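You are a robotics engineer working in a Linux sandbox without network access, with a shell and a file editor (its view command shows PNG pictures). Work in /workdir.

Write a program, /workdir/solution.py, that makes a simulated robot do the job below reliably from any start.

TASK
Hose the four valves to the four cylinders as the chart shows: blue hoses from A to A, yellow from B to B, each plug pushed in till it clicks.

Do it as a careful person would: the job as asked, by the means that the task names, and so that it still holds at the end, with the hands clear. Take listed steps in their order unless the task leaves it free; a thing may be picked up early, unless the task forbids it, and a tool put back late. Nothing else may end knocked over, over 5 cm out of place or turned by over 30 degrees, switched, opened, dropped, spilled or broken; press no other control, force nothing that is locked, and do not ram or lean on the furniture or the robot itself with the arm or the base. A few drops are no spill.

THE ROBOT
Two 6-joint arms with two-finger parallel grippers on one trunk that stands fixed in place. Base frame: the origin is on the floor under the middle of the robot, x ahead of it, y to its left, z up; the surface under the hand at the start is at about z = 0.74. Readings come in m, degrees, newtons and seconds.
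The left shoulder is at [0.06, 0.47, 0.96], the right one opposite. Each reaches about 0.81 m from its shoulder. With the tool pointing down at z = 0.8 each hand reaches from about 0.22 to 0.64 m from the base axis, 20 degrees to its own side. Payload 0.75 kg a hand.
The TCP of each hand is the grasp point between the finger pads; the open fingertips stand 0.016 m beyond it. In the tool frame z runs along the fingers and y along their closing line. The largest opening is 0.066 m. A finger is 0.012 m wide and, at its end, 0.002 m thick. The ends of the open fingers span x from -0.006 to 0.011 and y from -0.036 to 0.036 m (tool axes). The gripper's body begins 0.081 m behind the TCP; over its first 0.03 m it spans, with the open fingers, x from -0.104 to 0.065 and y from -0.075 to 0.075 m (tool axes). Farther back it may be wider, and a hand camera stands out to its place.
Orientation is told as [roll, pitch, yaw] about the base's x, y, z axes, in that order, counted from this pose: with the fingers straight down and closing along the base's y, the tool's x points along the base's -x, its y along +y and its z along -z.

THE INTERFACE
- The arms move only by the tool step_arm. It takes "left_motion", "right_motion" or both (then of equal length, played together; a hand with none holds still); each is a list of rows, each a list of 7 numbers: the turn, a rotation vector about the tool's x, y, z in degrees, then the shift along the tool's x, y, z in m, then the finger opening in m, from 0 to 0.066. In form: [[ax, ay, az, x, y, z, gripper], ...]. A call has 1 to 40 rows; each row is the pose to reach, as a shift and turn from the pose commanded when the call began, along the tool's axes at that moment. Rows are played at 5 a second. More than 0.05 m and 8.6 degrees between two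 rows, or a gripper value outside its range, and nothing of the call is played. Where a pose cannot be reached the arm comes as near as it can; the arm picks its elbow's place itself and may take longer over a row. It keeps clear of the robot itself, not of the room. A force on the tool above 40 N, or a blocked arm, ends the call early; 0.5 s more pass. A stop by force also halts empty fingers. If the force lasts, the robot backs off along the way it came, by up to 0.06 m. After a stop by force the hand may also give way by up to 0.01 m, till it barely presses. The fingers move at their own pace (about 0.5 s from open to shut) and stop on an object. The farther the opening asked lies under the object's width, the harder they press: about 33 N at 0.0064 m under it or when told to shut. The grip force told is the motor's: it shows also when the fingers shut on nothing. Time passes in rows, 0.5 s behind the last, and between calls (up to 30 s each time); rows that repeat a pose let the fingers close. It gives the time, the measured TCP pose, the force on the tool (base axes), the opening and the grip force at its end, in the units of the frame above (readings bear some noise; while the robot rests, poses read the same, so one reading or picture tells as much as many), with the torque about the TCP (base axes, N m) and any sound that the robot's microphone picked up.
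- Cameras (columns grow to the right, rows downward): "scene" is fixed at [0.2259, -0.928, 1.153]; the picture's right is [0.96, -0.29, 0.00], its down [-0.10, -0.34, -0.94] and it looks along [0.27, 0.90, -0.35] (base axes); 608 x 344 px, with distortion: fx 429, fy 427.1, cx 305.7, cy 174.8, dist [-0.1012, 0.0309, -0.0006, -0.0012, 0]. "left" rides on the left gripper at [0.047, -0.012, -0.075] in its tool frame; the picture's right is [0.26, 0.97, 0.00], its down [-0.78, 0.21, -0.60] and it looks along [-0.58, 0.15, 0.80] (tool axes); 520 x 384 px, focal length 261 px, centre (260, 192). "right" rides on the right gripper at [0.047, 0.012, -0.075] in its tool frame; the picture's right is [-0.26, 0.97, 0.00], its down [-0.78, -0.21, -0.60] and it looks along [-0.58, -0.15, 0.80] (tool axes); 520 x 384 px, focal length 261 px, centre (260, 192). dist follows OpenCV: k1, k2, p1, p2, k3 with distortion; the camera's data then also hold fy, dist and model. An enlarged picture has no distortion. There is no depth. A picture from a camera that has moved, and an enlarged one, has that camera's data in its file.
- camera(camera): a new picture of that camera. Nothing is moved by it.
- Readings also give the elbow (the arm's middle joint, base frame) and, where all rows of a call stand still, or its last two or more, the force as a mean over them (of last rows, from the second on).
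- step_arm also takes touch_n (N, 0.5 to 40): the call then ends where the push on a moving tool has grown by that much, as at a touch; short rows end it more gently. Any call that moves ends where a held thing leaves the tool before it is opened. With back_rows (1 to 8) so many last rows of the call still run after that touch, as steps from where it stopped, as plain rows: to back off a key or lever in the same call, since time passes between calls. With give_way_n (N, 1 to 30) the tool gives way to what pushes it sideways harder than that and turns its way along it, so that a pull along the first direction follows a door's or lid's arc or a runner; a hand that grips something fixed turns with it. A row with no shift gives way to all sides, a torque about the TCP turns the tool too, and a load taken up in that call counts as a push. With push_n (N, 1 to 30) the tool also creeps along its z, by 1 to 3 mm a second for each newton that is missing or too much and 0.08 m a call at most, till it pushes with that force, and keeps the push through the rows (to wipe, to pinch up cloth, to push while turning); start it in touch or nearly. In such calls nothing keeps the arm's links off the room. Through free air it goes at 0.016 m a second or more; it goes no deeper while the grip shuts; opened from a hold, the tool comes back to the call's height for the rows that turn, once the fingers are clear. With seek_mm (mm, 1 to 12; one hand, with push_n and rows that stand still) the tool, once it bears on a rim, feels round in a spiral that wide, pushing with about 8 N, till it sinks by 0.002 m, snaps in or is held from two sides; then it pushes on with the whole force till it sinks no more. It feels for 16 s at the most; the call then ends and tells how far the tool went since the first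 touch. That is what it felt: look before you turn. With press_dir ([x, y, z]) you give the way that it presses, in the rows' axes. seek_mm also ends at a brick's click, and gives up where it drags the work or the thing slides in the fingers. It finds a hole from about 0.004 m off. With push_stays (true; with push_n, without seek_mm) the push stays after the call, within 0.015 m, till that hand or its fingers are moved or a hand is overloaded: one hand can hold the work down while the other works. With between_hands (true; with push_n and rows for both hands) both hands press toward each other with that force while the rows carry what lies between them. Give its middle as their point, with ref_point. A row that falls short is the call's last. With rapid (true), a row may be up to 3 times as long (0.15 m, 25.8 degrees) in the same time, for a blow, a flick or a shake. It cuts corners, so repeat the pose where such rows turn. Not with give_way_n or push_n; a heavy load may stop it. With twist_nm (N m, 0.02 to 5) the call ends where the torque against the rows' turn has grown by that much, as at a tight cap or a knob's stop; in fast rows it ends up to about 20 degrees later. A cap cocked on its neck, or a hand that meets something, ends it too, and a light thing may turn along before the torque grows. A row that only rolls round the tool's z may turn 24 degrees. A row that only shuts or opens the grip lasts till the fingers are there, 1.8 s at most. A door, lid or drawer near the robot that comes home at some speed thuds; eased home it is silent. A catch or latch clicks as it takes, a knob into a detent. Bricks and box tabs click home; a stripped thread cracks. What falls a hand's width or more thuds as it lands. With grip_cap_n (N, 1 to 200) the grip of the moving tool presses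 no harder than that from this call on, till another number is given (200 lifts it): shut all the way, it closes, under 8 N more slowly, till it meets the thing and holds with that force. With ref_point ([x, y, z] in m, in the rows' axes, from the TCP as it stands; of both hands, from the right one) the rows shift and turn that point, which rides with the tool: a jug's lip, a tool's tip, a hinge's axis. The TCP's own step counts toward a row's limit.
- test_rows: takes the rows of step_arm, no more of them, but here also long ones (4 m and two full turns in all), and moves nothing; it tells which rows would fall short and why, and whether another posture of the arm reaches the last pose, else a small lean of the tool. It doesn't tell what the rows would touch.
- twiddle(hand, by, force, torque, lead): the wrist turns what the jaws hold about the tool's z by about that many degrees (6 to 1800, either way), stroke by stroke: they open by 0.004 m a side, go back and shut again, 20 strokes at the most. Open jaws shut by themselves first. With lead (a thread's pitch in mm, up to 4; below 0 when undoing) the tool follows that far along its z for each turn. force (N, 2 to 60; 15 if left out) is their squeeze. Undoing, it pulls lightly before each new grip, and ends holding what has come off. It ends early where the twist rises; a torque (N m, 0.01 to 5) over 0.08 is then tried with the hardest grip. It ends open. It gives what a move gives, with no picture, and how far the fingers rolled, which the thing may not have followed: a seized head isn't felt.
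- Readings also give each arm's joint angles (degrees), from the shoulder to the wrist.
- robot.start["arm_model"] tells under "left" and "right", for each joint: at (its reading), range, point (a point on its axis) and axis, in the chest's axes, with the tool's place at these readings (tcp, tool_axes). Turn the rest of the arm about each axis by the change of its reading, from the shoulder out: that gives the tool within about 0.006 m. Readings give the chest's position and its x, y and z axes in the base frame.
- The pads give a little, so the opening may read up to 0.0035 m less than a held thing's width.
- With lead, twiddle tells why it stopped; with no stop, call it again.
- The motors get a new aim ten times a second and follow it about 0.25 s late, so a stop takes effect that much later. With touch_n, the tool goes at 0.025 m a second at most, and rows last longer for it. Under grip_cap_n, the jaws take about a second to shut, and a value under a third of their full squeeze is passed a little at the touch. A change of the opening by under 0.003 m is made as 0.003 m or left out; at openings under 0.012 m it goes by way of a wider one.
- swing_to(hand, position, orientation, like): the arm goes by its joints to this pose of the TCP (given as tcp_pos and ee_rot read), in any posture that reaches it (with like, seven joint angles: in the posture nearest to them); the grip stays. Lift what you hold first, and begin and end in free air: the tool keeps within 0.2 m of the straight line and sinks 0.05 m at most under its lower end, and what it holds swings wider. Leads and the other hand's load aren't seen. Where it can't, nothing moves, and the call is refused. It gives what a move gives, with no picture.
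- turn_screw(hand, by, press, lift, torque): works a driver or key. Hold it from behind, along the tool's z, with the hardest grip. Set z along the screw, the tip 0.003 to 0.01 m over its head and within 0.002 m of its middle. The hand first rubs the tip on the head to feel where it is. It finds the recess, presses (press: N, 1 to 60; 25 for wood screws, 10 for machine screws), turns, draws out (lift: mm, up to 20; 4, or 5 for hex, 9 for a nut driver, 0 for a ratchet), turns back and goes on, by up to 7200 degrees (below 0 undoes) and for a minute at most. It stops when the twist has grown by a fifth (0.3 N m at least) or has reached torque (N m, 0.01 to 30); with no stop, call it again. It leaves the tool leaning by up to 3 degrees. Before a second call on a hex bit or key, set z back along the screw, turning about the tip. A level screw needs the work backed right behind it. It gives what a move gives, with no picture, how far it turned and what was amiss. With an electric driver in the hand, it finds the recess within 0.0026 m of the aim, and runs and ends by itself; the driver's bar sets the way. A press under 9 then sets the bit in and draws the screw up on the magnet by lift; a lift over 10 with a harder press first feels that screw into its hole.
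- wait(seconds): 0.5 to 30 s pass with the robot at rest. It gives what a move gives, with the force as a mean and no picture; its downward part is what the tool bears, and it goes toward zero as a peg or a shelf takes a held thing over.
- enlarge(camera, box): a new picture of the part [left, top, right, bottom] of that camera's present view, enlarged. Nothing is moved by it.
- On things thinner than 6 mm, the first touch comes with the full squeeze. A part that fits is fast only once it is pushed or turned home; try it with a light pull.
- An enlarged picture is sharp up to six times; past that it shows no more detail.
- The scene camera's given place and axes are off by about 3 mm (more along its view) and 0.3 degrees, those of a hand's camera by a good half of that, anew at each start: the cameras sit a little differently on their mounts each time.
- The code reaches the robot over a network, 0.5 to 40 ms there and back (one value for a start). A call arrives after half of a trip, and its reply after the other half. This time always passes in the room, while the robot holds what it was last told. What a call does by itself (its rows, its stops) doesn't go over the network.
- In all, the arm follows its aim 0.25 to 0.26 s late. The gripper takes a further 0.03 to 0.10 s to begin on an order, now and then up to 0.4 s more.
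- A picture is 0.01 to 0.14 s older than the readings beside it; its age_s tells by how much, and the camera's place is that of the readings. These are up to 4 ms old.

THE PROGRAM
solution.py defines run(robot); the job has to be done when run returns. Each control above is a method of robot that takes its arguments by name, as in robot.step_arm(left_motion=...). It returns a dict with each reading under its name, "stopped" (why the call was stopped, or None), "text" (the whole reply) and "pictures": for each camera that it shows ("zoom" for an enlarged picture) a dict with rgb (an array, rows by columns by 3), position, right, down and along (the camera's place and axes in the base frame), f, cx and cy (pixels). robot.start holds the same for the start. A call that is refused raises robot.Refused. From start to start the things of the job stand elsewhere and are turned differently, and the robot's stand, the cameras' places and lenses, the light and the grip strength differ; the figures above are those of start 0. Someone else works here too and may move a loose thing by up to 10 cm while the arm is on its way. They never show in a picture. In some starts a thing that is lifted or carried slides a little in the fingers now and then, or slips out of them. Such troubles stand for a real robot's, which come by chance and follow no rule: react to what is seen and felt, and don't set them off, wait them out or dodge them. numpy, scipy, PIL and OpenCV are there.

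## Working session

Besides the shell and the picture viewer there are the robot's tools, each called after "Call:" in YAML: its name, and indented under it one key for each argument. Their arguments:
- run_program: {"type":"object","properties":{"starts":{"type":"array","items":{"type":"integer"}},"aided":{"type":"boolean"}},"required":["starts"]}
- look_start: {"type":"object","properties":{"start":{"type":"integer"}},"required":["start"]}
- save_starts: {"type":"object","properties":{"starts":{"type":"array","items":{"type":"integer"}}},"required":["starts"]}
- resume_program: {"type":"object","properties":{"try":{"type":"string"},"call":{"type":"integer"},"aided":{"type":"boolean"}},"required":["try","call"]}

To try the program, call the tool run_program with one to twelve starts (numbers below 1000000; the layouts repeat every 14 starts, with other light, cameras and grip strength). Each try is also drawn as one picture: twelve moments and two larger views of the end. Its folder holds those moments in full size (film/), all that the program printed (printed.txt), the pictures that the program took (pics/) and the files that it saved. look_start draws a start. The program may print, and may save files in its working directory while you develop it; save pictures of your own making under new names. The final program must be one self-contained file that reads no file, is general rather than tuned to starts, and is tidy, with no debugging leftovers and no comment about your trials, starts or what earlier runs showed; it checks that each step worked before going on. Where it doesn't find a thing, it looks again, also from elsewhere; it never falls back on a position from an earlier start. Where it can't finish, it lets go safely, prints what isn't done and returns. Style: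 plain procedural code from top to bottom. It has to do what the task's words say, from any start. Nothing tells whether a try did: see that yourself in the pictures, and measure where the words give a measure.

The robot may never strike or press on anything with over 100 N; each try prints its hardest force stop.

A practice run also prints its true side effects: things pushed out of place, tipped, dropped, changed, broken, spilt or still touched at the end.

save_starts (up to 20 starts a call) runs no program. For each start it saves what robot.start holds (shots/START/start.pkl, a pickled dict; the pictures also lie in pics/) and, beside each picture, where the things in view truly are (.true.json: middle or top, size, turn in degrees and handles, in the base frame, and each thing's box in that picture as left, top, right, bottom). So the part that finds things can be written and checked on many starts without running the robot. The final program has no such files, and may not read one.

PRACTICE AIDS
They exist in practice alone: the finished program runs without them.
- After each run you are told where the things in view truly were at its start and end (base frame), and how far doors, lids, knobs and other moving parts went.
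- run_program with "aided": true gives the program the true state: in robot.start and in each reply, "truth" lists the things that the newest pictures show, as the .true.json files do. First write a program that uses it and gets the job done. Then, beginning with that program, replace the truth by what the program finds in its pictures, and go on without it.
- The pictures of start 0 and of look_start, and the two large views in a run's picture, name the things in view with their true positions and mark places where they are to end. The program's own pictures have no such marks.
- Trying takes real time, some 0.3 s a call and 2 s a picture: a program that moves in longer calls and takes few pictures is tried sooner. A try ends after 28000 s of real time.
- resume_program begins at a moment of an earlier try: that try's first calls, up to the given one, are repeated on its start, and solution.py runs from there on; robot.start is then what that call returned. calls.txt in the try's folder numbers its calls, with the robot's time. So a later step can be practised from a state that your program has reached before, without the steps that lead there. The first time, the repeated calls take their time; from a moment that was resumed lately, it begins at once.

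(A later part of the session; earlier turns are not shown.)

Call:
run_program:
  starts: [126,127,128,129,130,131,132,133,134,135,136,137]

```text
start 126: the program ran to its end; ended at 817 s after 514 calls; force stops 0; side effects: none; picture: runs/043_start126/film.png
truly, at the start (base frame, m): blue air hose middle [0.386, 0.311, 0.743]; blue hose plug middle [0.362, 0.211, 0.746], turned 5.0 degrees; blue hose plug middle [0.406, 0.211, 0.746], turned 13.0 degrees; blue air hose middle [0.473, 0.282, 0.743]; blue hose plug middle [0.441, 0.186, 0.746], turned 0.0 degrees; blue hose plug middle [0.484, 0.181, 0.746], turned 8.0 degrees; blue air hose middle [0.578, 0.277, 0.744]; blue hose plug middle [0.536, 0.183, 0.746], turned 169.0 degrees; blue hose plug middle [0.577, 0.176, 0.746], turned 167.0 degrees; blue air hose middle [0.631, 0.24, 0.744]; blue hose plug middle [0.62, 0.135, 0.746], turned 4.0 degrees; blue hose plug middle [0.66, 0.147, 0.746], turned 0.0 degrees; yellow air hose middle [0.381, -0.386, 0.743]; yellow hose plug middle [0.357, -0.287, 0.746], turned 5.0 degrees; yellow hose plug middle [0.401, -0.286, 0.746], turned 178.0 degrees; yellow air hose middle [0.477, -0.366, 0.743]
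truly, at the end (base frame, m): blue air hose middle [0.466, -0.06, 0.824]; blue hose plug middle [0.522, -0.09, 0.806], turned 86.0 degrees; blue hose plug middle [0.448, -0.122, 0.805], turned 143.0 degrees; blue air hose middle [0.516, -0.096, 0.828]; blue hose plug middle [0.448, -0.074, 0.805], turned 147.0 degrees; blue hose plug middle [0.522, -0.17, 0.806], turned 79.0 degrees; blue air hose middle [0.509, 0.015, 0.881]; blue hose plug middle [0.522, -0.01, 0.806], turned 145.0 degrees; blue hose plug middle [0.448, 0.022, 0.805], turned 46.0 degrees; blue air hose middle [0.513, 0.002, 0.823]; blue hose plug middle [0.522, 0.07, 0.806], turned 114.0 degrees; blue hose plug middle [0.448, -0.026, 0.805], turned 41.0 degrees; yellow air hose middle [0.522, 0.037, 0.832]; yellow hose plug middle [0.402, 0.022, 0.805], turned 130.0 degrees; yellow hose plug middle [0.6, -0.01, 0.806], turned 6.0 degrees; yellow air hose middle [0.517, -0.113, 0.839]
Done: all eight hoses are plugged in as the chart shows.
seated 16 [] 0

start 127: the program ran to its end; ended at 757 s after 474 calls; force stops 0; side effects: none; picture: runs/043_start127/film.png
truly, at the start (base frame, m): blue air hose middle [0.262, 0.3, 0.743]; blue hose plug middle [0.236, 0.202, 0.746], turned 4.0 degrees; blue hose plug middle [0.279, 0.2, 0.746], turned 11.0 degrees; blue air hose middle [0.372, 0.301, 0.745]; blue hose plug middle [0.346, 0.204, 0.746], turned 174.0 degrees; blue hose plug middle [0.382, 0.2, 0.746], turned 177.0 degrees; blue air hose middle [0.43, 0.269, 0.744]; blue hose plug middle [0.432, 0.171, 0.746], turned 16.0 degrees; blue hose plug middle [0.468, 0.172, 0.746], turned 13.0 degrees; blue air hose middle [0.525, 0.277, 0.743]; blue hose plug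 middle [0.545, 0.176, 0.746], turned 24.0 degrees; blue hose plug middle [0.584, 0.196, 0.746], turned 25.0 degrees; yellow air hose middle [0.269, -0.368, 0.743]; yellow hose plug middle [0.26, -0.267, 0.746], turned -3.0 degrees; yellow hose plug middle [0.304, -0.272, 0.746], turned 170.0 degrees; yellow air hose middle [0.348, -0.391, 0.743]
truly, at the end (base frame, m): blue air hose middle [0.402, -0.135, 0.818]; blue hose plug middle [0.422, -0.09, 0.806], turned 132.0 degrees; blue hose plug middle [0.348, -0.122, 0.805], turned 97.0 degrees; blue air hose middle [0.416, -0.096, 0.816]; blue hose plug middle [0.348, -0.074, 0.805], turned 132.0 degrees; blue hose plug middle [0.422, -0.17, 0.807], turned 39.0 degrees; blue air hose middle [0.39, 0.048, 0.871]; blue hose plug middle [0.348, -0.026, 0.805], turned 96.0 degrees; blue hose plug middle [0.422, 0.07, 0.806], turned 91.0 degrees; blue air hose middle [0.412, 0.042, 0.839]; blue hose plug middle [0.348, 0.022, 0.805], turned 150.0 degrees; blue hose plug middle [0.422, -0.01, 0.806], turned 103.0 degrees; yellow air hose middle [0.411, -0.125, 0.852]; yellow hose plug middle [0.5, -0.169, 0.806], turned 79.0 degrees; yellow hose plug middle [0.303, -0.074, 0.805], turned 138.0 degrees; yellow air hose middle [0.423, 0.001, 0.842]
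Done: all eight hoses are plugged in as the chart shows.
seated 16 [] 0

start 128: the program ran to its end; ended at 754 s after 476 calls; force stops 0; side effects: none; picture: runs/043_start128/film.png
truly, at the start (base frame, m): blue air hose middle [0.359, 0.317, 0.743]; blue hose plug middle [0.315, 0.225, 0.746], turned -6.0 degrees; blue hose plug middle [0.358, 0.215, 0.746], turned 1.0 degrees; blue air hose middle [0.433, 0.326, 0.743]; blue hose plug middle [0.401, 0.229, 0.746], turned 1.0 degrees; blue hose plug middle [0.445, 0.225, 0.746], turned 8.0 degrees; blue air hose middle [0.518, 0.316, 0.743]; blue hose plug middle [0.48, 0.221, 0.746], turned -3.0 degrees; blue hose plug middle [0.524, 0.214, 0.746], turned 5.0 degrees; blue air hose middle [0.621, 0.317, 0.743]; blue hose plug middle [0.583, 0.222, 0.746], turned -3.0 degrees; blue hose plug middle [0.626, 0.215, 0.746], turned 5.0 degrees; yellow air hose middle [0.346, -0.345, 0.743]; yellow hose plug middle [0.313, -0.249, 0.746], turned 10.0 degrees; yellow hose plug middle [0.357, -0.244, 0.746], turned -176.0 degrees; yellow air hose middle [0.425, -0.332, 0.743]
truly, at the end (base frame, m): blue air hose middle [0.443, -0.086, 0.814]; blue hose plug middle [0.472, -0.04, 0.806], turned 112.0 degrees; blue hose plug middle [0.398, -0.072, 0.805], turned 87.0 degrees; blue air hose middle [0.451, 0.099, 0.836]; blue hose plug middle [0.472, 0.04, 0.806], turned 157.0 degrees; blue hose plug middle [0.398, 0.072, 0.805], turned 97.0 degrees; blue air hose middle [0.469, -0.043, 0.838]; blue hose plug middle [0.398, -0.024, 0.805], turned 147.0 degrees; blue hose plug middle [0.472, -0.12, 0.806], turned 83.0 degrees; blue air hose middle [0.46, 0.051, 0.816]; blue hose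 plug middle [0.472, 0.12, 0.806], turned 108.0 degrees; blue hose plug middle [0.398, 0.024, 0.805], turned 41.0 degrees; yellow air hose middle [0.474, 0.064, 0.842]; yellow hose plug middle [0.352, 0.072, 0.805], turned 84.0 degrees; yellow hose plug middle [0.55, 0.04, 0.806], turned 33.0 degrees; yellow air hose middle [0.467, -0.073, 0.845]
Done: all eight hoses are plugged in as the chart shows.
seated 16 [] 0

start 129: the program ran to its end; ended at 790 s after 471 calls; force stops 1, the hardest at 40 N; side effects: none; picture: runs/043_start129/film.png
truly, at the start (base frame, m): blue air hose middle [0.31, 0.26, 0.744]; blue hose plug middle [0.327, 0.159, 0.746], turned -159.0 degrees; blue hose plug middle [0.374, 0.179, 0.747], turned -77.0 degrees; blue air hose middle [0.376, 0.206, 0.744]; blue hose plug middle [0.349, 0.1, 0.746], turned 175.0 degrees; blue hose plug middle [0.393, 0.113, 0.746], turned -5.0 degrees; blue air hose middle [0.436, 0.227, 0.744]; blue hose plug middle [0.459, 0.137, 0.747], turned 4.0 degrees; blue hose plug middle [0.501, 0.139, 0.746], turned 28.0 degrees; blue air hose middle [0.594, 0.244, 0.743]; blue hose plug middle [0.584, 0.142, 0.746], turned 14.0 degrees; blue hose plug middle [0.628, 0.148, 0.746], turned 22.0 degrees; yellow air hose middle [0.268, -0.458, 0.743]; yellow hose plug middle [0.281, -0.353, 0.746], turned -18.0 degrees; yellow hose plug middle [0.321, -0.375, 0.747], turned -18.0 degrees; yellow air hose middle [0.348, -0.405, 0.744]
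truly, at the end (base frame, m): blue air hose middle [0.467, -0.131, 0.848]; blue hose plug middle [0.472, -0.22, 0.806], turned 32.0 degrees; blue hose plug middle [0.398, -0.124, 0.805], turned 95.0 degrees; blue air hose middle [0.473, -0.16, 0.829]; blue hose plug middle [0.398, -0.172, 0.805], turned 99.0 degrees; blue hose plug middle [0.472, -0.14, 0.806], turned 80.0 degrees; blue air hose middle [0.451, -0.064, 0.802]; blue hose plug middle [0.472, -0.06, 0.806], turned 149.0 degrees; blue hose plug middle [0.398, -0.028, 0.805], turned 6.0 degrees; blue air hose middle [0.409, -0.008, 0.856]; blue hose plug middle [0.398, -0.076, 0.805], turned 30.0 degrees; blue hose plug middle [0.472, 0.02, 0.806], turned 173.0 degrees; yellow air hose middle [0.465, -0.121, 0.848]; yellow hose plug middle [0.55, -0.14, 0.806], turned -133.0 degrees; yellow hose plug middle [0.352, -0.172, 0.805], turned -47.0 degrees; yellow air hose middle [0.467, -0.062, 0.837]
Setback: stopped in row 3 (right hand): the force on the tool passed its limit at 40 N (the readings are from after the stop).
Done: all eight hoses are plugged in as the chart shows.
seated 16 [(590, ' the force on the tool passe')] 1

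start 130: the program ran to its end; ended at 794 s after 497 calls; force stops 0; side effects: none; picture: runs/043_start130/film.png
truly, at the start (base frame, m): blue air hose middle [0.256, 0.253, 0.743]; blue hose plug middle [0.265, 0.152, 0.746], turned 24.0 degrees; blue hose plug middle [0.307, 0.165, 0.746], turned 31.0 degrees; blue air hose middle [0.358, 0.231, 0.743]; blue hose plug middle [0.342, 0.13, 0.746], turned 10.0 degrees; blue hose plug middle [0.386, 0.133, 0.746], turned 18.0 degrees; blue air hose middle [0.441, 0.239, 0.743]; blue hose plug middle [0.42, 0.139, 0.746], turned 7.0 degrees; blue hose plug middle [0.464, 0.14, 0.746], turned 15.0 degrees; blue air hose middle [0.619, 0.188, 0.743]; blue hose plug middle [0.578, 0.094, 0.746], turned -5.0 degrees; blue hose plug middle [0.621, 0.086, 0.746], turned 3.0 degrees; yellow air hose middle [0.319, -0.477, 0.743]; yellow hose plug middle [0.319, -0.375, 0.746], turned -10.0 degrees; yellow hose plug middle [0.365, -0.384, 0.746], turned 162.0 degrees; yellow air hose middle [0.376, -0.413, 0.744]
truly, at the end (base frame, m): blue air hose middle [0.406, -0.059, 0.83]; blue hose plug middle [0.422, 0.02, 0.806], turned 104.0 degrees; blue hose plug middle [0.348, -0.076, 0.805], turned 39.0 degrees; blue air hose middle [0.37, -0.068, 0.812]; blue hose plug middle [0.422, -0.06, 0.806], turned 102.0 degrees; blue hose plug middle [0.348, -0.028, 0.805], turned 101.0 degrees; blue air hose middle [0.413, -0.128, 0.827]; blue hose plug middle [0.348, -0.172, 0.805], turned 110.0 degrees; blue hose plug middle [0.422, -0.14, 0.806], turned 76.0 degrees; blue air hose middle [0.431, -0.147, 0.834]; blue hose plug middle [0.348, -0.124, 0.805], turned 158.0 degrees; blue hose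 plug middle [0.422, -0.22, 0.806], turned -8.0 degrees; yellow air hose middle [0.409, -0.179, 0.83]; yellow hose plug middle [0.5, -0.14, 0.806], turned 70.0 degrees; yellow hose plug middle [0.302, -0.172, 0.805], turned 111.0 degrees; yellow air hose middle [0.413, -0.169, 0.838]
Done: all eight hoses are plugged in as the chart shows.
seated 16 [] 0

start 131: the program ran to its end; ended at 879 s after 561 calls; force stops 0; side effects: none; picture: runs/043_start131/film.png
truly, at the start (base frame, m): blue air hose middle [0.41, 0.31, 0.743]; blue hose plug middle [0.343, 0.233, 0.746], turned -20.0 degrees; blue hose plug middle [0.382, 0.212, 0.746], turned -18.0 degrees; blue air hose middle [0.491, 0.363, 0.745]; blue hose plug middle [0.444, 0.262, 0.746], turned 164.0 degrees; blue hose plug middle [0.489, 0.274, 0.746], turned 159.0 degrees; blue air hose middle [0.555, 0.33, 0.744]; blue hose plug middle [0.536, 0.237, 0.746], turned 4.0 degrees; blue hose plug middle [0.58, 0.224, 0.746], turned 4.0 degrees; blue air hose middle [0.705, 0.319, 0.743]; blue hose plug middle [0.658, 0.229, 0.746], turned -9.0 degrees; blue hose plug middle [0.7, 0.217, 0.746], turned -1.0 degrees; yellow air hose middle [0.401, -0.337, 0.744]; yellow hose plug middle [0.342, -0.249, 0.746], turned 23.0 degrees; yellow hose plug middle [0.384, -0.242, 0.746], turned 24.0 degrees; yellow air hose middle [0.458, -0.308, 0.745]
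truly, at the end (base frame, m): blue air hose middle [0.474, -0.01, 0.825]; blue hose plug middle [0.448, -0.072, 0.805], turned 144.0 degrees; blue hose plug middle [0.522, -0.04, 0.806], turned 77.0 degrees; blue air hose middle [0.518, -0.049, 0.829]; blue hose plug middle [0.448, -0.024, 0.805], turned 94.0 degrees; blue hose plug middle [0.522, -0.12, 0.806], turned 32.0 degrees; blue air hose middle [0.502, 0.095, 0.83]; blue hose plug middle [0.522, 0.04, 0.806], turned 161.0 degrees; blue hose plug middle [0.448, 0.072, 0.805], turned 94.0 degrees; blue air hose middle [0.473, 0.104, 0.879]; blue hose plug middle [0.522, 0.12, 0.806], turned -175.0 degrees; blue hose plug middle [0.448, 0.024, 0.805], turned -1.0 degrees; yellow air hose middle [0.508, 0.091, 0.878]; yellow hose plug middle [0.6, 0.04, 0.806], turned 134.0 degrees; yellow hose plug middle [0.402, 0.072, 0.805], turned 45.0 degrees; yellow air hose middle [0.507, 0.066, 0.86]
Setback: the plug doesn't go home; a hose may lie under it.
Done: all eight hoses are plugged in as the chart shows.
seated 16 [(431, 'regrip'), (452, "the plug doesn't go home; a ")] 2

start 132: the program ran to its end; ended at 816 s after 519 calls; force stops 0; side effects: none; picture: runs/043_start132/film.png
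truly, at the start (base frame, m): blue air hose middle [0.288, 0.324, 0.743]; blue hose plug middle [0.284, 0.222, 0.746], turned 25.0 degrees; blue hose plug middle [0.327, 0.23, 0.746], turned 24.0 degrees; blue air hose middle [0.45, 0.349, 0.744]; blue hose plug middle [0.389, 0.286, 0.746], turned 162.0 degrees; blue hose plug middle [0.434, 0.231, 0.746], turned 166.0 degrees; blue air hose middle [0.474, 0.344, 0.744]; blue hose plug middle [0.485, 0.242, 0.747], turned -29.0 degrees; blue hose plug middle [0.526, 0.258, 0.746], turned 18.0 degrees; blue air hose middle [0.651, 0.317, 0.743]; blue hose plug middle [0.624, 0.219, 0.746], turned 3.0 degrees; blue hose plug middle [0.668, 0.216, 0.746], turned 11.0 degrees; yellow air hose middle [0.382, -0.393, 0.744]; yellow hose plug middle [0.36, -0.291, 0.746], turned -1.0 degrees; yellow hose plug middle [0.398, -0.297, 0.747], turned -59.0 degrees; yellow air hose middle [0.402, -0.313, 0.743]
truly, at the end (base frame, m): blue air hose middle [0.46, 0.09, 0.818]; blue hose plug middle [0.398, 0.072, 0.805], turned 154.0 degrees; blue hose plug middle [0.472, 0.04, 0.806], turned 90.0 degrees; blue air hose middle [0.453, -0.059, 0.807]; blue hose plug middle [0.471, -0.04, 0.806], turned 141.0 degrees; blue hose plug middle [0.398, -0.072, 0.805], turned 90.0 degrees; blue air hose middle [0.466, 0.077, 0.827]; blue hose plug middle [0.472, 0.12, 0.806], turned 161.0 degrees; blue hose plug middle [0.398, 0.024, 0.805], turned 51.0 degrees; blue air hose middle [0.478, -0.046, 0.817]; blue hose plug middle [0.398, -0.024, 0.805], turned -180.0 degrees; blue hose plug middle [0.472, -0.12, 0.806], turned 11.0 degrees; yellow air hose middle [0.461, 0.048, 0.835]; yellow hose plug middle [0.352, 0.024,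 0.805], turned 38.0 degrees; yellow hose plug middle [0.55, 0.12, 0.806], turned 103.0 degrees; yellow air hose middle [0.446, 0.02, 0.841]
Done: all eight hoses are plugged in as the chart shows.
seated 16 [] 0

start 133: the program ran to its end; ended at 975 s after 629 calls; force stops 6, the hardest at 40 N; side effects: none; picture: runs/043_start133/film.png
truly, at the start (base frame, m): blue air hose middle [0.239, 0.26, 0.743]; blue hose plug middle [0.235, 0.158, 0.746], turned 16.0 degrees; blue hose plug middle [0.278, 0.166, 0.746], turned 24.0 degrees; blue air hose middle [0.393, 0.31, 0.745]; blue hose plug middle [0.351, 0.214, 0.746], turned 169.0 degrees; blue hose plug middle [0.396, 0.212, 0.746], turned 165.0 degrees; blue air hose middle [0.457, 0.279, 0.744]; blue hose plug middle [0.439, 0.185, 0.746], turned 4.0 degrees; blue hose plug middle [0.482, 0.174, 0.746], turned 2.0 degrees; blue air hose middle [0.556, 0.262, 0.743]; blue hose plug middle [0.538, 0.162, 0.746], turned 9.0 degrees; blue hose plug middle [0.582, 0.164, 0.746], turned 17.0 degrees; yellow air hose middle [0.295, -0.376, 0.744]; yellow hose plug middle [0.266, -0.272, 0.746], turned 6.0 degrees; yellow hose plug middle [0.312, -0.281, 0.746], turned 5.0 degrees; yellow air hose middle [0.344, -0.363, 0.744]
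truly, at the end (base frame, m): blue air hose middle [0.374, -0.069, 0.831]; blue hose plug middle [0.348, -0.122, 0.805], turned 47.0 degrees; blue hose plug middle [0.422, -0.09, 0.806], turned 144.0 degrees; blue air hose middle [0.411, 0.002, 0.818]; blue hose plug middle [0.348, 0.022, 0.805], turned 81.0 degrees; blue hose plug middle [0.422, -0.01, 0.806], turned 48.0 degrees; blue air hose middle [0.421, -0.095, 0.827]; blue hose plug middle [0.348, -0.074, 0.805], turned 145.0 degrees; blue hose plug middle [0.422, -0.17, 0.806], turned 34.0 degrees; blue air hose middle [0.404, 0.002, 0.815]; blue hose plug middle [0.422, 0.07, 0.806], turned 105.0 degrees; blue hose plug middle [0.347, -0.026, 0.807], turned 58.0 degrees; yellow air hose middle [0.406, -0.127, 0.852]; yellow hose plug middle [0.5, -0.17, 0.806], turned 72.0 degrees; yellow hose plug middle [0.302, -0.074, 0.805], turned 66.0 degrees; yellow air hose middle [0.423, 0.029, 0.855]
Setback: stopped in row 3 (right hand): the force on the tool passed its limit at 40 N (the readings are from after the stop).
Setback: stopped in row 3 (right hand): the force on the tool passed its limit at 40 N (the readings are from after the stop).
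Setback: stopped in row 3 (right hand): the force on the tool passed its limit at 40 N (the readings are from after the stop).
Setback: stopped in row 3 (right hand): the force on the tool passed its limit at 40 N (the readings are from after the stop).
Setback: the plug doesn't go home; a hose may lie under it.
Setback: stopped in row 3 (right hand): the force on the tool passed its limit at 40 N (the readings are from after the stop).
Setback: stopped in row 3 (right hand): the force on the tool passed its limit at 40 N (the readings are from after the stop).
Done: all eight hoses are plugged in as the chart shows.
seated 16 [(413, ' the force on the tool passe'), (436, ' the force on the tool passe'), (465, 'regrip'), (476, ' the force on the tool passe'), (501, ' the force on the tool passe'), (531, "the plug doesn't go home; a "), (552, ' the force on the tool passe'), (580, 'regrip'), (592, ' the force on the tool passe')] 9

start 134: the program ran to its end; ended at 765 s after 475 calls; force stops 0; side effects: none; picture: runs/043_start134/film.png
truly, at the start (base frame, m): blue air hose middle [0.348, 0.274, 0.743]; blue hose plug middle [0.294, 0.188, 0.746], turned -13.0 degrees; blue hose plug middle [0.336, 0.173, 0.746], turned -5.0 degrees; blue air hose middle [0.433, 0.291, 0.743]; blue hose plug middle [0.396, 0.194, 0.746], turned 0.0 degrees; blue hose plug middle [0.439, 0.192, 0.746], turned -11.0 degrees; blue air hose middle [0.496, 0.287, 0.744]; blue hose plug middle [0.476, 0.196, 0.746], turned 2.0 degrees; blue hose plug middle [0.522, 0.18, 0.746], turned 7.0 degrees; blue air hose middle [0.573, 0.263, 0.743]; blue hose plug middle [0.591, 0.163, 0.746], turned 27.0 degrees; blue hose plug middle [0.631, 0.18, 0.746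], turned 36.0 degrees; yellow air hose middle [0.328, -0.411, 0.743]; yellow hose plug middle [0.297, -0.313, 0.746], turned 10.0 degrees; yellow hose plug middle [0.341, -0.309, 0.746], turned -177.0 degrees; yellow air hose middle [0.408, -0.387, 0.743]
truly, at the end (base frame, m): blue air hose middle [0.413, -0.063, 0.84]; blue hose plug middle [0.398, -0.122, 0.805], turned 109.0 degrees; blue hose plug middle [0.472, -0.09, 0.806], turned 124.0 degrees; blue air hose middle [0.446, 0.03, 0.816]; blue hose plug middle [0.472, -0.01, 0.806], turned 156.0 degrees; blue hose plug middle [0.398, 0.022, 0.805], turned 92.0 degrees; blue air hose middle [0.463, -0.1, 0.824]; blue hose plug middle [0.398, -0.074, 0.805], turned 125.0 degrees; blue hose plug middle [0.472, -0.17, 0.806], turned 75.0 degrees; blue air hose middle [0.471, 0.005, 0.822]; blue hose plug middle [0.472, 0.07, 0.806], turned 158.0 degrees; blue hose plug middle [0.398, -0.026, 0.805], turned 39.0 degrees; yellow air hose middle [0.456, 0.025, 0.886]; yellow hose plug middle [0.55, 0.07, 0.806], turned 93.0 degrees; yellow hose plug middle [0.352, -0.026, 0.805], turned 25.0 degrees; yellow air hose middle [0.469, -0.115, 0.838]
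Done: all eight hoses are plugged in as the chart shows.
seated 16 [] 0

start 135: the program ran to its end; ended at 770 s after 476 calls; force stops 0; side effects: none; picture: runs/043_start135/film.png
truly, at the start (base frame, m): blue air hose middle [0.269, 0.352, 0.743]; blue hose plug middle [0.24, 0.255, 0.746], turned 2.0 degrees; blue hose plug middle [0.284, 0.251, 0.746], turned 10.0 degrees; blue air hose middle [0.404, 0.406, 0.744]; blue hose plug middle [0.344, 0.323, 0.746], turned 156.0 degrees; blue hose plug middle [0.383, 0.308, 0.746], turned 160.0 degrees; blue air hose middle [0.404, 0.389, 0.747]; blue hose plug middle [0.444, 0.296, 0.747], turned 23.0 degrees; blue hose plug middle [0.475, 0.318, 0.746], turned 32.0 degrees; blue air hose middle [0.587, 0.36, 0.743]; blue hose plug middle [0.575, 0.259, 0.746], turned 12.0 degrees; blue hose plug middle [0.619, 0.263, 0.746], turned 20.0 degrees; yellow air hose middle [0.282, -0.288, 0.744]; yellow hose plug middle [0.232, -0.197, 0.746], turned 18.0 degrees; yellow hose plug middle [0.273, -0.19, 0.746], turned 18.0 degrees; yellow air hose middle [0.341, -0.272, 0.744]
truly, at the end (base frame, m): blue air hose middle [0.368, 0.034, 0.838]; blue hose plug middle [0.348, -0.022, 0.805], turned 52.0 degrees; blue hose plug middle [0.422, 0.01, 0.806], turned 156.0 degrees; blue air hose middle [0.41, 0.121, 0.811]; blue hose plug middle [0.348, 0.122, 0.805], turned 100.0 degrees; blue hose plug middle [0.422, 0.09, 0.806], turned 58.0 degrees; blue air hose middle [0.42, 0.117, 0.847]; blue hose plug middle [0.422, 0.17, 0.806], turned -169.0 degrees; blue hose plug middle [0.348, 0.074, 0.805], turned 46.0 degrees; blue air hose middle [0.411, 0.005, 0.82]; blue hose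 plug middle [0.348, 0.026, 0.805], turned 154.0 degrees; blue hose plug middle [0.422, -0.07, 0.806], turned 95.0 degrees; yellow air hose middle [0.419, 0.015, 0.855]; yellow hose plug middle [0.5, -0.07, 0.806], turned 124.0 degrees; yellow hose plug middle [0.302, 0.026, 0.805], turned 5.0 degrees; yellow air hose middle [0.415, 0.092, 0.836]
Done: all eight hoses are plugged in as the chart shows.
seated 16 [] 0

start 136: the program ran to its end; ended at 801 s after 493 calls; force stops 0; side effects: none; picture: runs/043_start136/film.png
truly, at the start (base frame, m): blue air hose middle [0.297, 0.39, 0.743]; blue air hose middle [0.366, 0.418, 0.743]; blue hose plug middle [0.34, 0.313, 0.746], turned 172.0 degrees; blue hose plug middle [0.381, 0.324, 0.746], turned -5.0 degrees; blue air hose middle [0.446, 0.379, 0.743]; blue hose plug middle [0.433, 0.278, 0.746], turned 9.0 degrees; blue hose plug middle [0.477, 0.282, 0.746], turned 6.0 degrees; blue air hose middle [0.57, 0.384, 0.743]; blue hose plug middle [0.534, 0.288, 0.746], turned -2.0 degrees; blue hose plug middle [0.577, 0.282, 0.746], turned 6.0 degrees; yellow air hose middle [0.297, -0.303, 0.744]; yellow hose plug middle [0.273, -0.203, 0.746], turned 21.0 degrees; yellow air hose middle [0.335, -0.311, 0.744]; yellow hose plug middle [0.344, -0.212, 0.746], turned 159.0 degrees; yellow hose plug middle [0.397, -0.223, 0.747], turned 151.0 degrees; yellow air hose middle [0.43, -0.228, 0.743]
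truly, at the end (base frame, m): blue air hose middle [0.402, 0.155, 0.832]; blue hose plug middle [0.422, 0.09, 0.806], turned 59.0 degrees; blue hose plug middle [0.348, 0.122, 0.805], turned 97.0 degrees; blue air hose middle [0.414, 0.11, 0.865]; blue hose plug middle [0.422, 0.17, 0.806], turned 163.0 degrees; blue hose plug middle [0.348, 0.074, 0.805], turned 103.0 degrees; blue air hose middle [0.421, 0.016, 0.865]; blue hose plug middle [0.348, -0.022, 0.805], turned 146.0 degrees; blue hose plug middle [0.422, 0.01, 0.807], turned 48.0 degrees; blue air hose middle [0.412, 0.0, 0.886]; blue hose plug middle [0.422, -0.07, 0.806], turned 47.0 degrees; blue hose plug middle [0.348, 0.026, 0.805], turned 161.0 degrees; yellow air hose middle [0.411, 0.112, 0.882]; yellow hose plug middle [0.5, 0.17, 0.806], turned 139.0 degrees; yellow hose plug middle [0.303, 0.074, 0.805], turned 76.0 degrees; yellow air hose middle [0.402, 0.019, 0.885]
Done: all eight hoses are plugged in as the chart shows.
seated 16 [] 0

start 137: the program ran to its end; ended at 791 s after 498 calls; force stops 0; side effects: none; picture: runs/043_start137/film.png
truly, at the start (base frame, m): blue air hose middle [0.384, 0.374, 0.744]; blue hose plug middle [0.396, 0.283, 0.746], turned 171.0 degrees; blue air hose middle [0.45, 0.364, 0.743]; blue hose plug middle [0.428, 0.264, 0.746], turned 177.0 degrees; blue hose plug middle [0.472, 0.264, 0.746], turned 13.0 degrees; blue air hose middle [0.573, 0.351, 0.743]; blue hose plug middle [0.585, 0.25, 0.746], turned 26.0 degrees; blue hose plug middle [0.627, 0.265, 0.746], turned 33.0 degrees; yellow air hose middle [0.262, -0.247, 0.743]; yellow hose plug middle [0.287, -0.148, 0.746], turned 176.0 degrees; yellow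 air hose middle [0.36, -0.286, 0.744]; yellow hose plug middle [0.323, -0.19, 0.746], turned 9.0 degrees; yellow hose plug middle [0.366, -0.184, 0.747], turned -104.0 degrees; yellow air hose middle [0.409, -0.263, 0.744]; yellow hose plug middle [0.433, -0.163, 0.746], turned -27.0 degrees; yellow hose plug middle [0.472, -0.184, 0.746], turned -25.0 degrees
truly, at the end (base frame, m): blue air hose middle [0.41, 0.108, 0.824]; blue hose plug middle [0.422, 0.17, 0.806], turned 143.0 degrees; blue hose plug middle [0.348, 0.074, 0.805], turned 109.0 degrees; blue air hose middle [0.411, 0.125, 0.814]; blue hose plug middle [0.348, 0.122, 0.805], turned 101.0 degrees; blue hose plug middle [0.422, 0.09, 0.806], turned 57.0 degrees; blue air hose middle [0.409, 0.011, 0.816]; blue hose plug middle [0.348, -0.022, 0.805], turned 144.0 degrees; blue hose plug middle [0.422, 0.01, 0.806], turned 93.0 degrees; blue air hose middle [0.403, 0.018, 0.861]; blue hose plug middle [0.422, -0.07, 0.806], turned 92.0 degrees; blue hose plug middle [0.348, 0.026, 0.805], turned 158.0 degrees; yellow air hose middle [0.404, 0.133, 0.882]; yellow hose plug middle [0.5, 0.17, 0.806], turned 100.0 degrees; yellow hose plug middle [0.302, 0.074, 0.805], turned 29.0 degrees; yellow air hose middle [0.387, -0.051, 0.845]
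Done: all eight hoses are plugged in as the chart shows.
seated 16 [] 0
```

```bash
cd /workdir; grep -h SEAT runs/043_start127/dev.log | awk '{print $1,$4,$5,$6,$7,$8,$9,$10,$11,$12}' | head -8; echo; grep -h SEAT runs/043_start136/dev.log | head -8; echo; awk '$2>385 && $2<625' runs/043_start133/dev.log | grep -v " hole \|TEXT" | cut -c1-135
```

```text
86 ('valve', 2, 'A') snap [ 1. -1. 11.8] True
103 ('cylinder', 3, 'A') snap [ 0.8 -0. 11.8] True
140 ('cylinder', 0, 'A') snap [ 0.5 1.1 10.2] True
154 ('valve', 1, 'A') snap [-0.3 3.2 10.9] True 
191 ('valve', 0, 'A') snap [-2.4 0.8 10.8] True 
205 ('cylinder', 1, 'A') snap [ 0.3 0.9 10.9] True
242 ('cylinder', 2, 'A') snap [-10.4 3.4 11.9] True 
255 ('valve', 3, 'A') snap [ 0.9 1.3 12.2] True

86 134.9 SEAT ('valve', 0, 'A') snap [-1.3  3.2 10.5] True
100 157.8 SEAT ('cylinder', 1, 'A') snap [ 0.6  0.4 10.5] True
138 222.3 SEAT ('cylinder', 0, 'A') snap [-2.7  0.6 10.8] True
152 241.8 SEAT ('valve', 1, 'A') snap [ 0.3  0.4 11. ] True
186 300.1 SEAT ('cylinder', 2, 'A') snap [ 0.3 -0.2 11.4] True
200 321.9 SEAT ('valve', 3, 'A') snap [ 0.3 -0.4 11.1] True
238 385.8 SEAT ('valve', 2, 'A') snap [-4.1  0.7 12. ] True
255 412.2 SEAT ('cylinder', 3, 'A') snap [ 0.6  0.5 11.1] True

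239 385.6 push 20 [ -0.   -0.  -11.5] [-4. -3. 18.] [ 0.2  0.2  0.1  0.7 -0.5 -0.2] snap
241 387.1 held left 0.71 [-0.1  0.3  0.4] [-1.   0.4  1.1] 0.0115
241 387.1 SEAT ('cylinder', 0, 'A') snap [ 0.  -0.3 10.5] True
244 395.0 plug_in right ('valve', 1, 'A') 1.4197685544932697 20 ('slant 48', array([ 3. , -0.3,  1.4]))
248 402.3   unmoved 0.7 0.72
248 402.3 held right 0.72 [ 0.2 -0.1  0.1] [-0.   0.6  0.1] 0.0112
251 406.4 try 0 [-0.8 -0.7  1.8] [ 0.7 -0.1 -1.4] [ 0.7 -0.3 -5.6] [-2. -1. 12.]
252 407.6 push 14 [ 1.8 -0.8 -8.1] [-4. -5. 21.] [-0.2 -0.  -0.2  0.3 -0.1 -0.7] 
253 408.8 push 20 [ 2.  -0.7 -9.1] [-4. -6. 24.] [-0.3  0.1 -0.2  0.  -0.1 -0.3] 
254 409.9 push 25 [ 2.1 -0.8 -9.5] [-4. -5. 30.] [-0.3  0.1 -0.2  0.  -0.3 -0.4] 
255 411.0 push 30 [ 2.  -0.5 -9.5] [-0. -1. 35.] [-0.3  0.1 -0.1 -0.1 -0.4  0.2] 
256 412.6 SETBACK stopped in row 3 (right hand): the force on the tool passed its limit at 40 N (the readings are from after the stop)
262 420.8 plug_in right ('valve', 1, 'A') 2.451719853516899 20 ('slant 0', array([0., 0., 0.]))
266 430.4 closed right 0.0109 ('slant 48', array([2.8, 0. , 0.7]))
267 430.4 held right 0.67 [-0.6 -0.1  0.1] [ 0.9 -1.2 -1.1] 0.0109
268 432.0 push 14 [ 1.6 -0.1 -8.6] [-6. -5. 23.] [-0.3 -0.  -0.2  0.2 -0.3 -0.2] 
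269 433.1 push 20 [ 1.7 -0.2 -8.5] [-7. -7. 26.] [-0.2  0.  -0.1 -0.3 -0.2  0.3] 
270 434.3 push 25 [ 1.8 -0.3 -8.6] [-7. -6. 35.] [-0.2  0.  -0.1 -0.3 -0.2  0.4] 
271 435.4 push 30 [ 1.8 -0.2 -8.9] [-5. -3. 40.] [-0.3  0.   0.  -0.5 -0.3  0.8] 
272 436.5 SETBACK stopped in row 3 (right hand): the force on the tool passed its limit at 40 N (the readings are from after the stop)
278 444.7 plug_in right ('valve', 1, 'A') 3.294394434115437 0 ('slant 0', array([0., 0., 0.]))
282 454.2 closed right 0.0115 ('slant 48', array([3.3, 0. , 1.7]))
283 454.2 held right 0.69 [-2.2 -0.4  1.2] [-2.8 -1.3  2.9] 0.0115
284 455.9 push 14 [ 3.6 -0.5 -8.2] [-1. -2. 17.] [-0.1  0.2  0.1 -1.4  0.1  0.5] 
285 457.1 push 20 [ 3.8 -0.5 -8.3] [-1. -2. 24.] [-0.2  0.1  0.1 -1.2 -0.1  0.3] 
286 458.2 push 25 [ 3.7 -0.6 -8.3] [-0. -4. 31.] [-0.2  0.1  0.1 -1.  -0.   0.2] 
287 459.3 push 30 [ 3.4 -0.3 -8.8] [ 0.  0. 36.] [-0.2  0.1 -0.  -0.8 -0.1  0.1] 
288 460.4 push 34 [ 3.6 -0.6 -9.7] [-1. -4. 38.] [-0.4  0.1  0.1 -0.6 -0.3  0.2] 
290 461.9 held right 0.64 [ 5.4  1.  -7.3] [ 7.4  0.6 -8.9] 0.0115
290 461.9 SEAT ('valve', 1, 'A')  [-6.   0.6 13.8] True
292 465.2 SETBACK regrip
296 470.0 closed right 0.0115 ('slant 48', array([2.7, 0. , 0.1]))
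297 470.0 held right 0.62 [-0.4  0.2  0. ] [ 0.8 -0.9 -0.9] 0.0115
298 471.6 push 14 [ 0.6  0.2 -8.6] [-2. -5. 22.] [-0.2 -0.1 -0.1  0.4 -0.2 -0.4] 
299 472.8 push 20 [ 0.8  0.2 -8.6] [-3. -3. 28.] [-0.1 -0.1  0.1 -0.2 -0.3  0.3] 
300 473.9 push 25 [ 0.9  0.2 -8.7] [ -4. -12.  33.] [-0.1 -0.1  0.1 -0.2 -0.3  0.3] 
301 475.0 push 30 [ 0.9  0.1 -9.2] [-4. -5. 38.] [-0.1 -0.1  0.2 -0.3 -0.3  0.5] 
302 476.3 SETBACK stopped in row 3 (right hand): the force on the tool passed its limit at 40 N (the readings are from after the stop)
308 484.9 plug_in right ('valve', 1, 'A') 3.451719853516899 20 ('slant 0', array([0., 0., 0.]))
312 494.5 closed right 0.0109 ('slant 48', array([3.9, 0. , 1.6]))
313 494.5 held right 0.68 [-1.2 -0.1  1.7] [ 1.  -0.2 -1.2] 0.0109
314 496.2 push 14 [ 2.3  0.1 -8.6] [-3. -1. 18.] [-0.3  0.1 -0.3  0.1 -0.2  0.2] 
315 497.4 push 20 [ 2.3 -0.  -8.7] [-3. -5. 24.] [-0.3  0.1 -0.2 -0.1 -0.3  0.1] 
316 498.5 push 25 [ 2.4 -0.1 -8.7] [-2. -2. 32.] [-0.3  0.1 -0.2 -0.2 -0.3  0.3] 
317 499.6 push 30 [ 2.5  0.  -9.4] [ 0.  0. 35.] [-0.4  0.1 -0.2 -0.  -0.6  0.2] 
318 500.9 SETBACK stopped in row 3 (right hand): the force on the tool passed its limit at 40 N (the readings are from after the stop)
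324 509.4 plug_in right ('valve', 1, 'A') 4.294394434115437 0 ('slant 0', array([0., 0., 0.]))
328 519.1 closed right 0.0113 ('slant 48', array([3.4, 0. , 0.5]))
329 519.1 held right 0.65 [-1.6 -0.4 -0.6] [-4.5 -2.2  4.4] 0.0113
330 520.9 push 14 [ 1.7 -0.9 -7.9] [-3. -4. 19.] [ 0.1  0.   0.3 -1.4  0.3  0.2] snap
332 522.2 held right 0.61 [0.  0.3 1.2] [ 2.6  1.3 -2.4] 0.0113
332 522.2 SEAT ('valve', 1, 'A') snap [ 1.9 -0.4 13.1] True
333 523.9 pull 8 [-0.5  0.1  0.3] [2.3, 2.9, -16.7] snap
334 525.0 pull 16 [-0.7  0.3  0.9] [4.7, 7.9, -24.0] snap
335 526.1 pull 23 [-0.9  0.5  1.9] [2.6, 10.5, -27.0] snap
336 527.2 pull 23 [1.2 1.2 2.6] [-1.0, 9.3, -25.1] snap
337 528.5 pull 23 [10.1 11.6 46.6] [2.7, 8.6, -1.4] snappop
339 529.7 held right 0.87 [-0.3 -0.1  0.4] [-1.7  0.2  1.7] 0.0112
340 530.9 SETBACK the plug doesn't go home; a hose may lie under it
343 531.8 held right 0.85 [ 0.2 -0.1  0.7] [ 0.9  0.2 -0.9] 0.0112
343 531.8 plug_in right ('valve', 1, 'A') 4.424174804492958 20 ('slant 44', array([ 1.2, -0.3,  0.4]))
347 537.6 held right 0.87 [-0.3 -0.  -0.6] [-0.9 -0.1  0.8] 0.0112
350 541.2 try 0 [-1.7  0.   2.6] [ 0.3  1.6 -0.5] [ 1.6  2.7 -0.6] [-1.  3. 15.]
354 545.9 try 0 [ 0.  -0.   2.4] [ 1.  -0.3 -1.2] [ 1.1 -0.7 -5.1] [ 0.  2. 11.]
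355 547.0 push 14 [ 1.6 -0.5 -7.7] [-6. -6. 23.] [-0.1  0.  -0.2 -0.1  0.3  0.1] 
356 548.2 push 20 [ 1.5 -0.6 -8.4] [-7. -7. 25.] [-0.1  0.1 -0.2  0.2  0.1 -0.5] 
357 549.3 push 25 [ 1.5 -0.6 -8.7] [-5. -3. 32.] [-0.1  0.1 -0.2  0.1  0.1  0.1] 
358 550.6 push 30 [ 1.6 -0.6 -9.5] [-5. -8. 34.] [-0.2  0.2 -0.2  0.  -0.1 -0.5] 
359 551.6 SETBACK stopped in row 3 (right hand): the force on the tool passed its limit at 40 N (the readings are from after the stop)
365 559.9 plug_in right ('valve', 1, 'A') 5.294394434115437 0 ('slant 0', array([0., 0., 0.]))
369 569.5 closed right 0.0115 ('slant 48', array([3.6, 0. , 0.5]))
370 569.5 held right 0.7 [ 0.7  0.  -0.2] [-3.6  0.3  3.7] 0.0115
371 571.2 push 14 [ 1.6  0.1 -8.6] [-2. -5. 18.] [ 0.2  0.2  0.1 -1.4  0.3  0.7] 
372 572.3 push 20 [ 1.6  0.3 -8.8] [-3. -9. 26.] [ 0.   0.2 -0.  -0.9  0.1  0.5] 
373 573.5 push 25 [ 1.7  0.4 -8.9] [-2. -6. 32.] [-0.   0.1  0.  -0.8 -0.   0.4] 
374 574.6 push 30 [  1.    0.6 -10.2] [-2. -2. 34.] [-0.   0.2  0.1 -0.6 -0.3  0.1] 
375 575.7 push 34 [ -0.1   0.2 -13.8] [-0. -2. 37.] [-0.1  0.5  0.1 -0.3 -0.6  0.2] 
377 577.2 held right 0.64 [-2.8 -0.2 -3.2] [-3.9 -0.6  3.3] 0.0113
377 577.2 SEAT ('valve', 1, 'A')  [-0.7  0.1 12.8] True
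379 580.5 SETBACK regrip
383 585.2 closed right 0.0113 ('slant 48', array([ 3.5,  0. , -1.2]))
384 585.2 held right 0.66 [ 1.3 -0.  -0.7] [-5.6 -1.7  5.4] 0.0113
385 587.0 push 14 [ 1.4  0.1 -8.8] [-4. -7. 20.] [ 0.2  0.2  0.1 -1.4  0.1  0.5] 
386 588.1 push 20 [ 1.3  0.1 -8.9] [ -4. -10.  27.] [ 0.   0.2 -0.2 -0.5  0.2 -0.1] 
387 589.2 push 25 [ 1.4  0.1 -9. ] [-2. -1. 32.] [ 0.   0.2 -0.1 -0.6  0.1  0.2] 
388 590.3 push 30 [  0.4  -0.2 -11.8] [-2. -4. 35.] [-0.   0.3  0.1 -0.4 -0.3  0.3] 
389 591.8 SETBACK stopped in row 3 (right hand): the force on the tool passed its limit at 40 N (the readings are from after the stop)
395 600.1 plug_in right ('valve', 1, 'A') 5.451719853516899 20 ('slant 0', array([0., 0., 0.]))
399 609.7 closed right 0.0115 ('slant 48', array([2.9, 0. , 1.5]))
400 609.7 held right 0.72 [ 0.4 -0.4  0.6] [-1.9  0.2  2. ] 0.0115
401 611.3 push 14 [ 1.3 -0.1 -9.4] [-2. -3. 16.] [-0.   0.2  0.1 -1.2 -0.   0.8] 
402 612.5 push 20 [ 1.4 -0.  -9.5] [ 1.  1. 25.] [-0.2  0.1 -0.1 -0.4 -0.2  0.4] 
403 613.6 push 25 [  0.4  -0.1 -10.5] [-5. -6. 26.] [-0.2  0.2 -0.1  0.3 -0.4 -0.6] 
404 614.7 push 30 [  0.5   0.1 -10.9] [-0. -0. 33.] [-0.2  0.2  0.1 -0.3 -0.6  0.3] 
405 615.8 push 34 [ -0.   -0.1 -13.9] [-3. -5. 34.] [-0.4  0.4 -0.   0.1 -1.  -0.4] snap
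407 617.3 held right 0.7 [-2.6  0.1 -2.8] [-5.2 -0.9  4.7] 0.0113
407 617.3 SEAT ('valve', 1, 'A') snap [-0.6  0.  12.3] True
410 624.3 HOSE (('left', ('valve', 2, 'B'), 48), ('right', ('cylinder', 3, 'B'), 48))
```

```bash
cd /workdir && ls runs/043_start133; grep -c . runs/043_start133/printed.txt; grep -l "snap" runs/043_start133/* 2>/dev/null; for r in runs/043_start1*; do echo $r $(grep SEAT $r/dev.log | grep -c snap) $(grep SEAT $r/dev.log | grep -vc snap); done
```

```text
calls.txt
dev.log
film
film.png
log.pkl
notes.pkl
pics
printed.txt
solution.py
state_102.pkl
state_156.pkl
state_207.pkl
state_410.pkl
state_464.pkl
state_516.pkl
state_52.pkl
state_570.pkl
9
runs/043_start133/dev.log
runs/043_start133/notes.pkl
runs/043_start133/solution.py
runs/043_start133/state_102.pkl
runs/043_start133/state_156.pkl
runs/043_start133/state_207.pkl
runs/043_start133/state_410.pkl
runs/043_start133/state_464.pkl
runs/043_start133/state_516.pkl
runs/043_start133/state_570.pkl
runs/043_start126 16 0
runs/043_start127 16 0
runs/043_start128 16 0
runs/043_start129 16 0
runs/043_start130 16 0
runs/043_start131 16 2
runs/043_start132 16 0
runs/043_start133 17 2
runs/043_start134 16 0
runs/043_start135 16 0
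runs/043_start136 16 0
runs/043_start137 16 0
```

```bash
cd /workdir && python3 ld.py 3 1 043_start133:248,267,290,332,339,347,377,407 043_start127:103 043_start127:242 043_start136:186 043_start136:238
```

```text
(no output)
```

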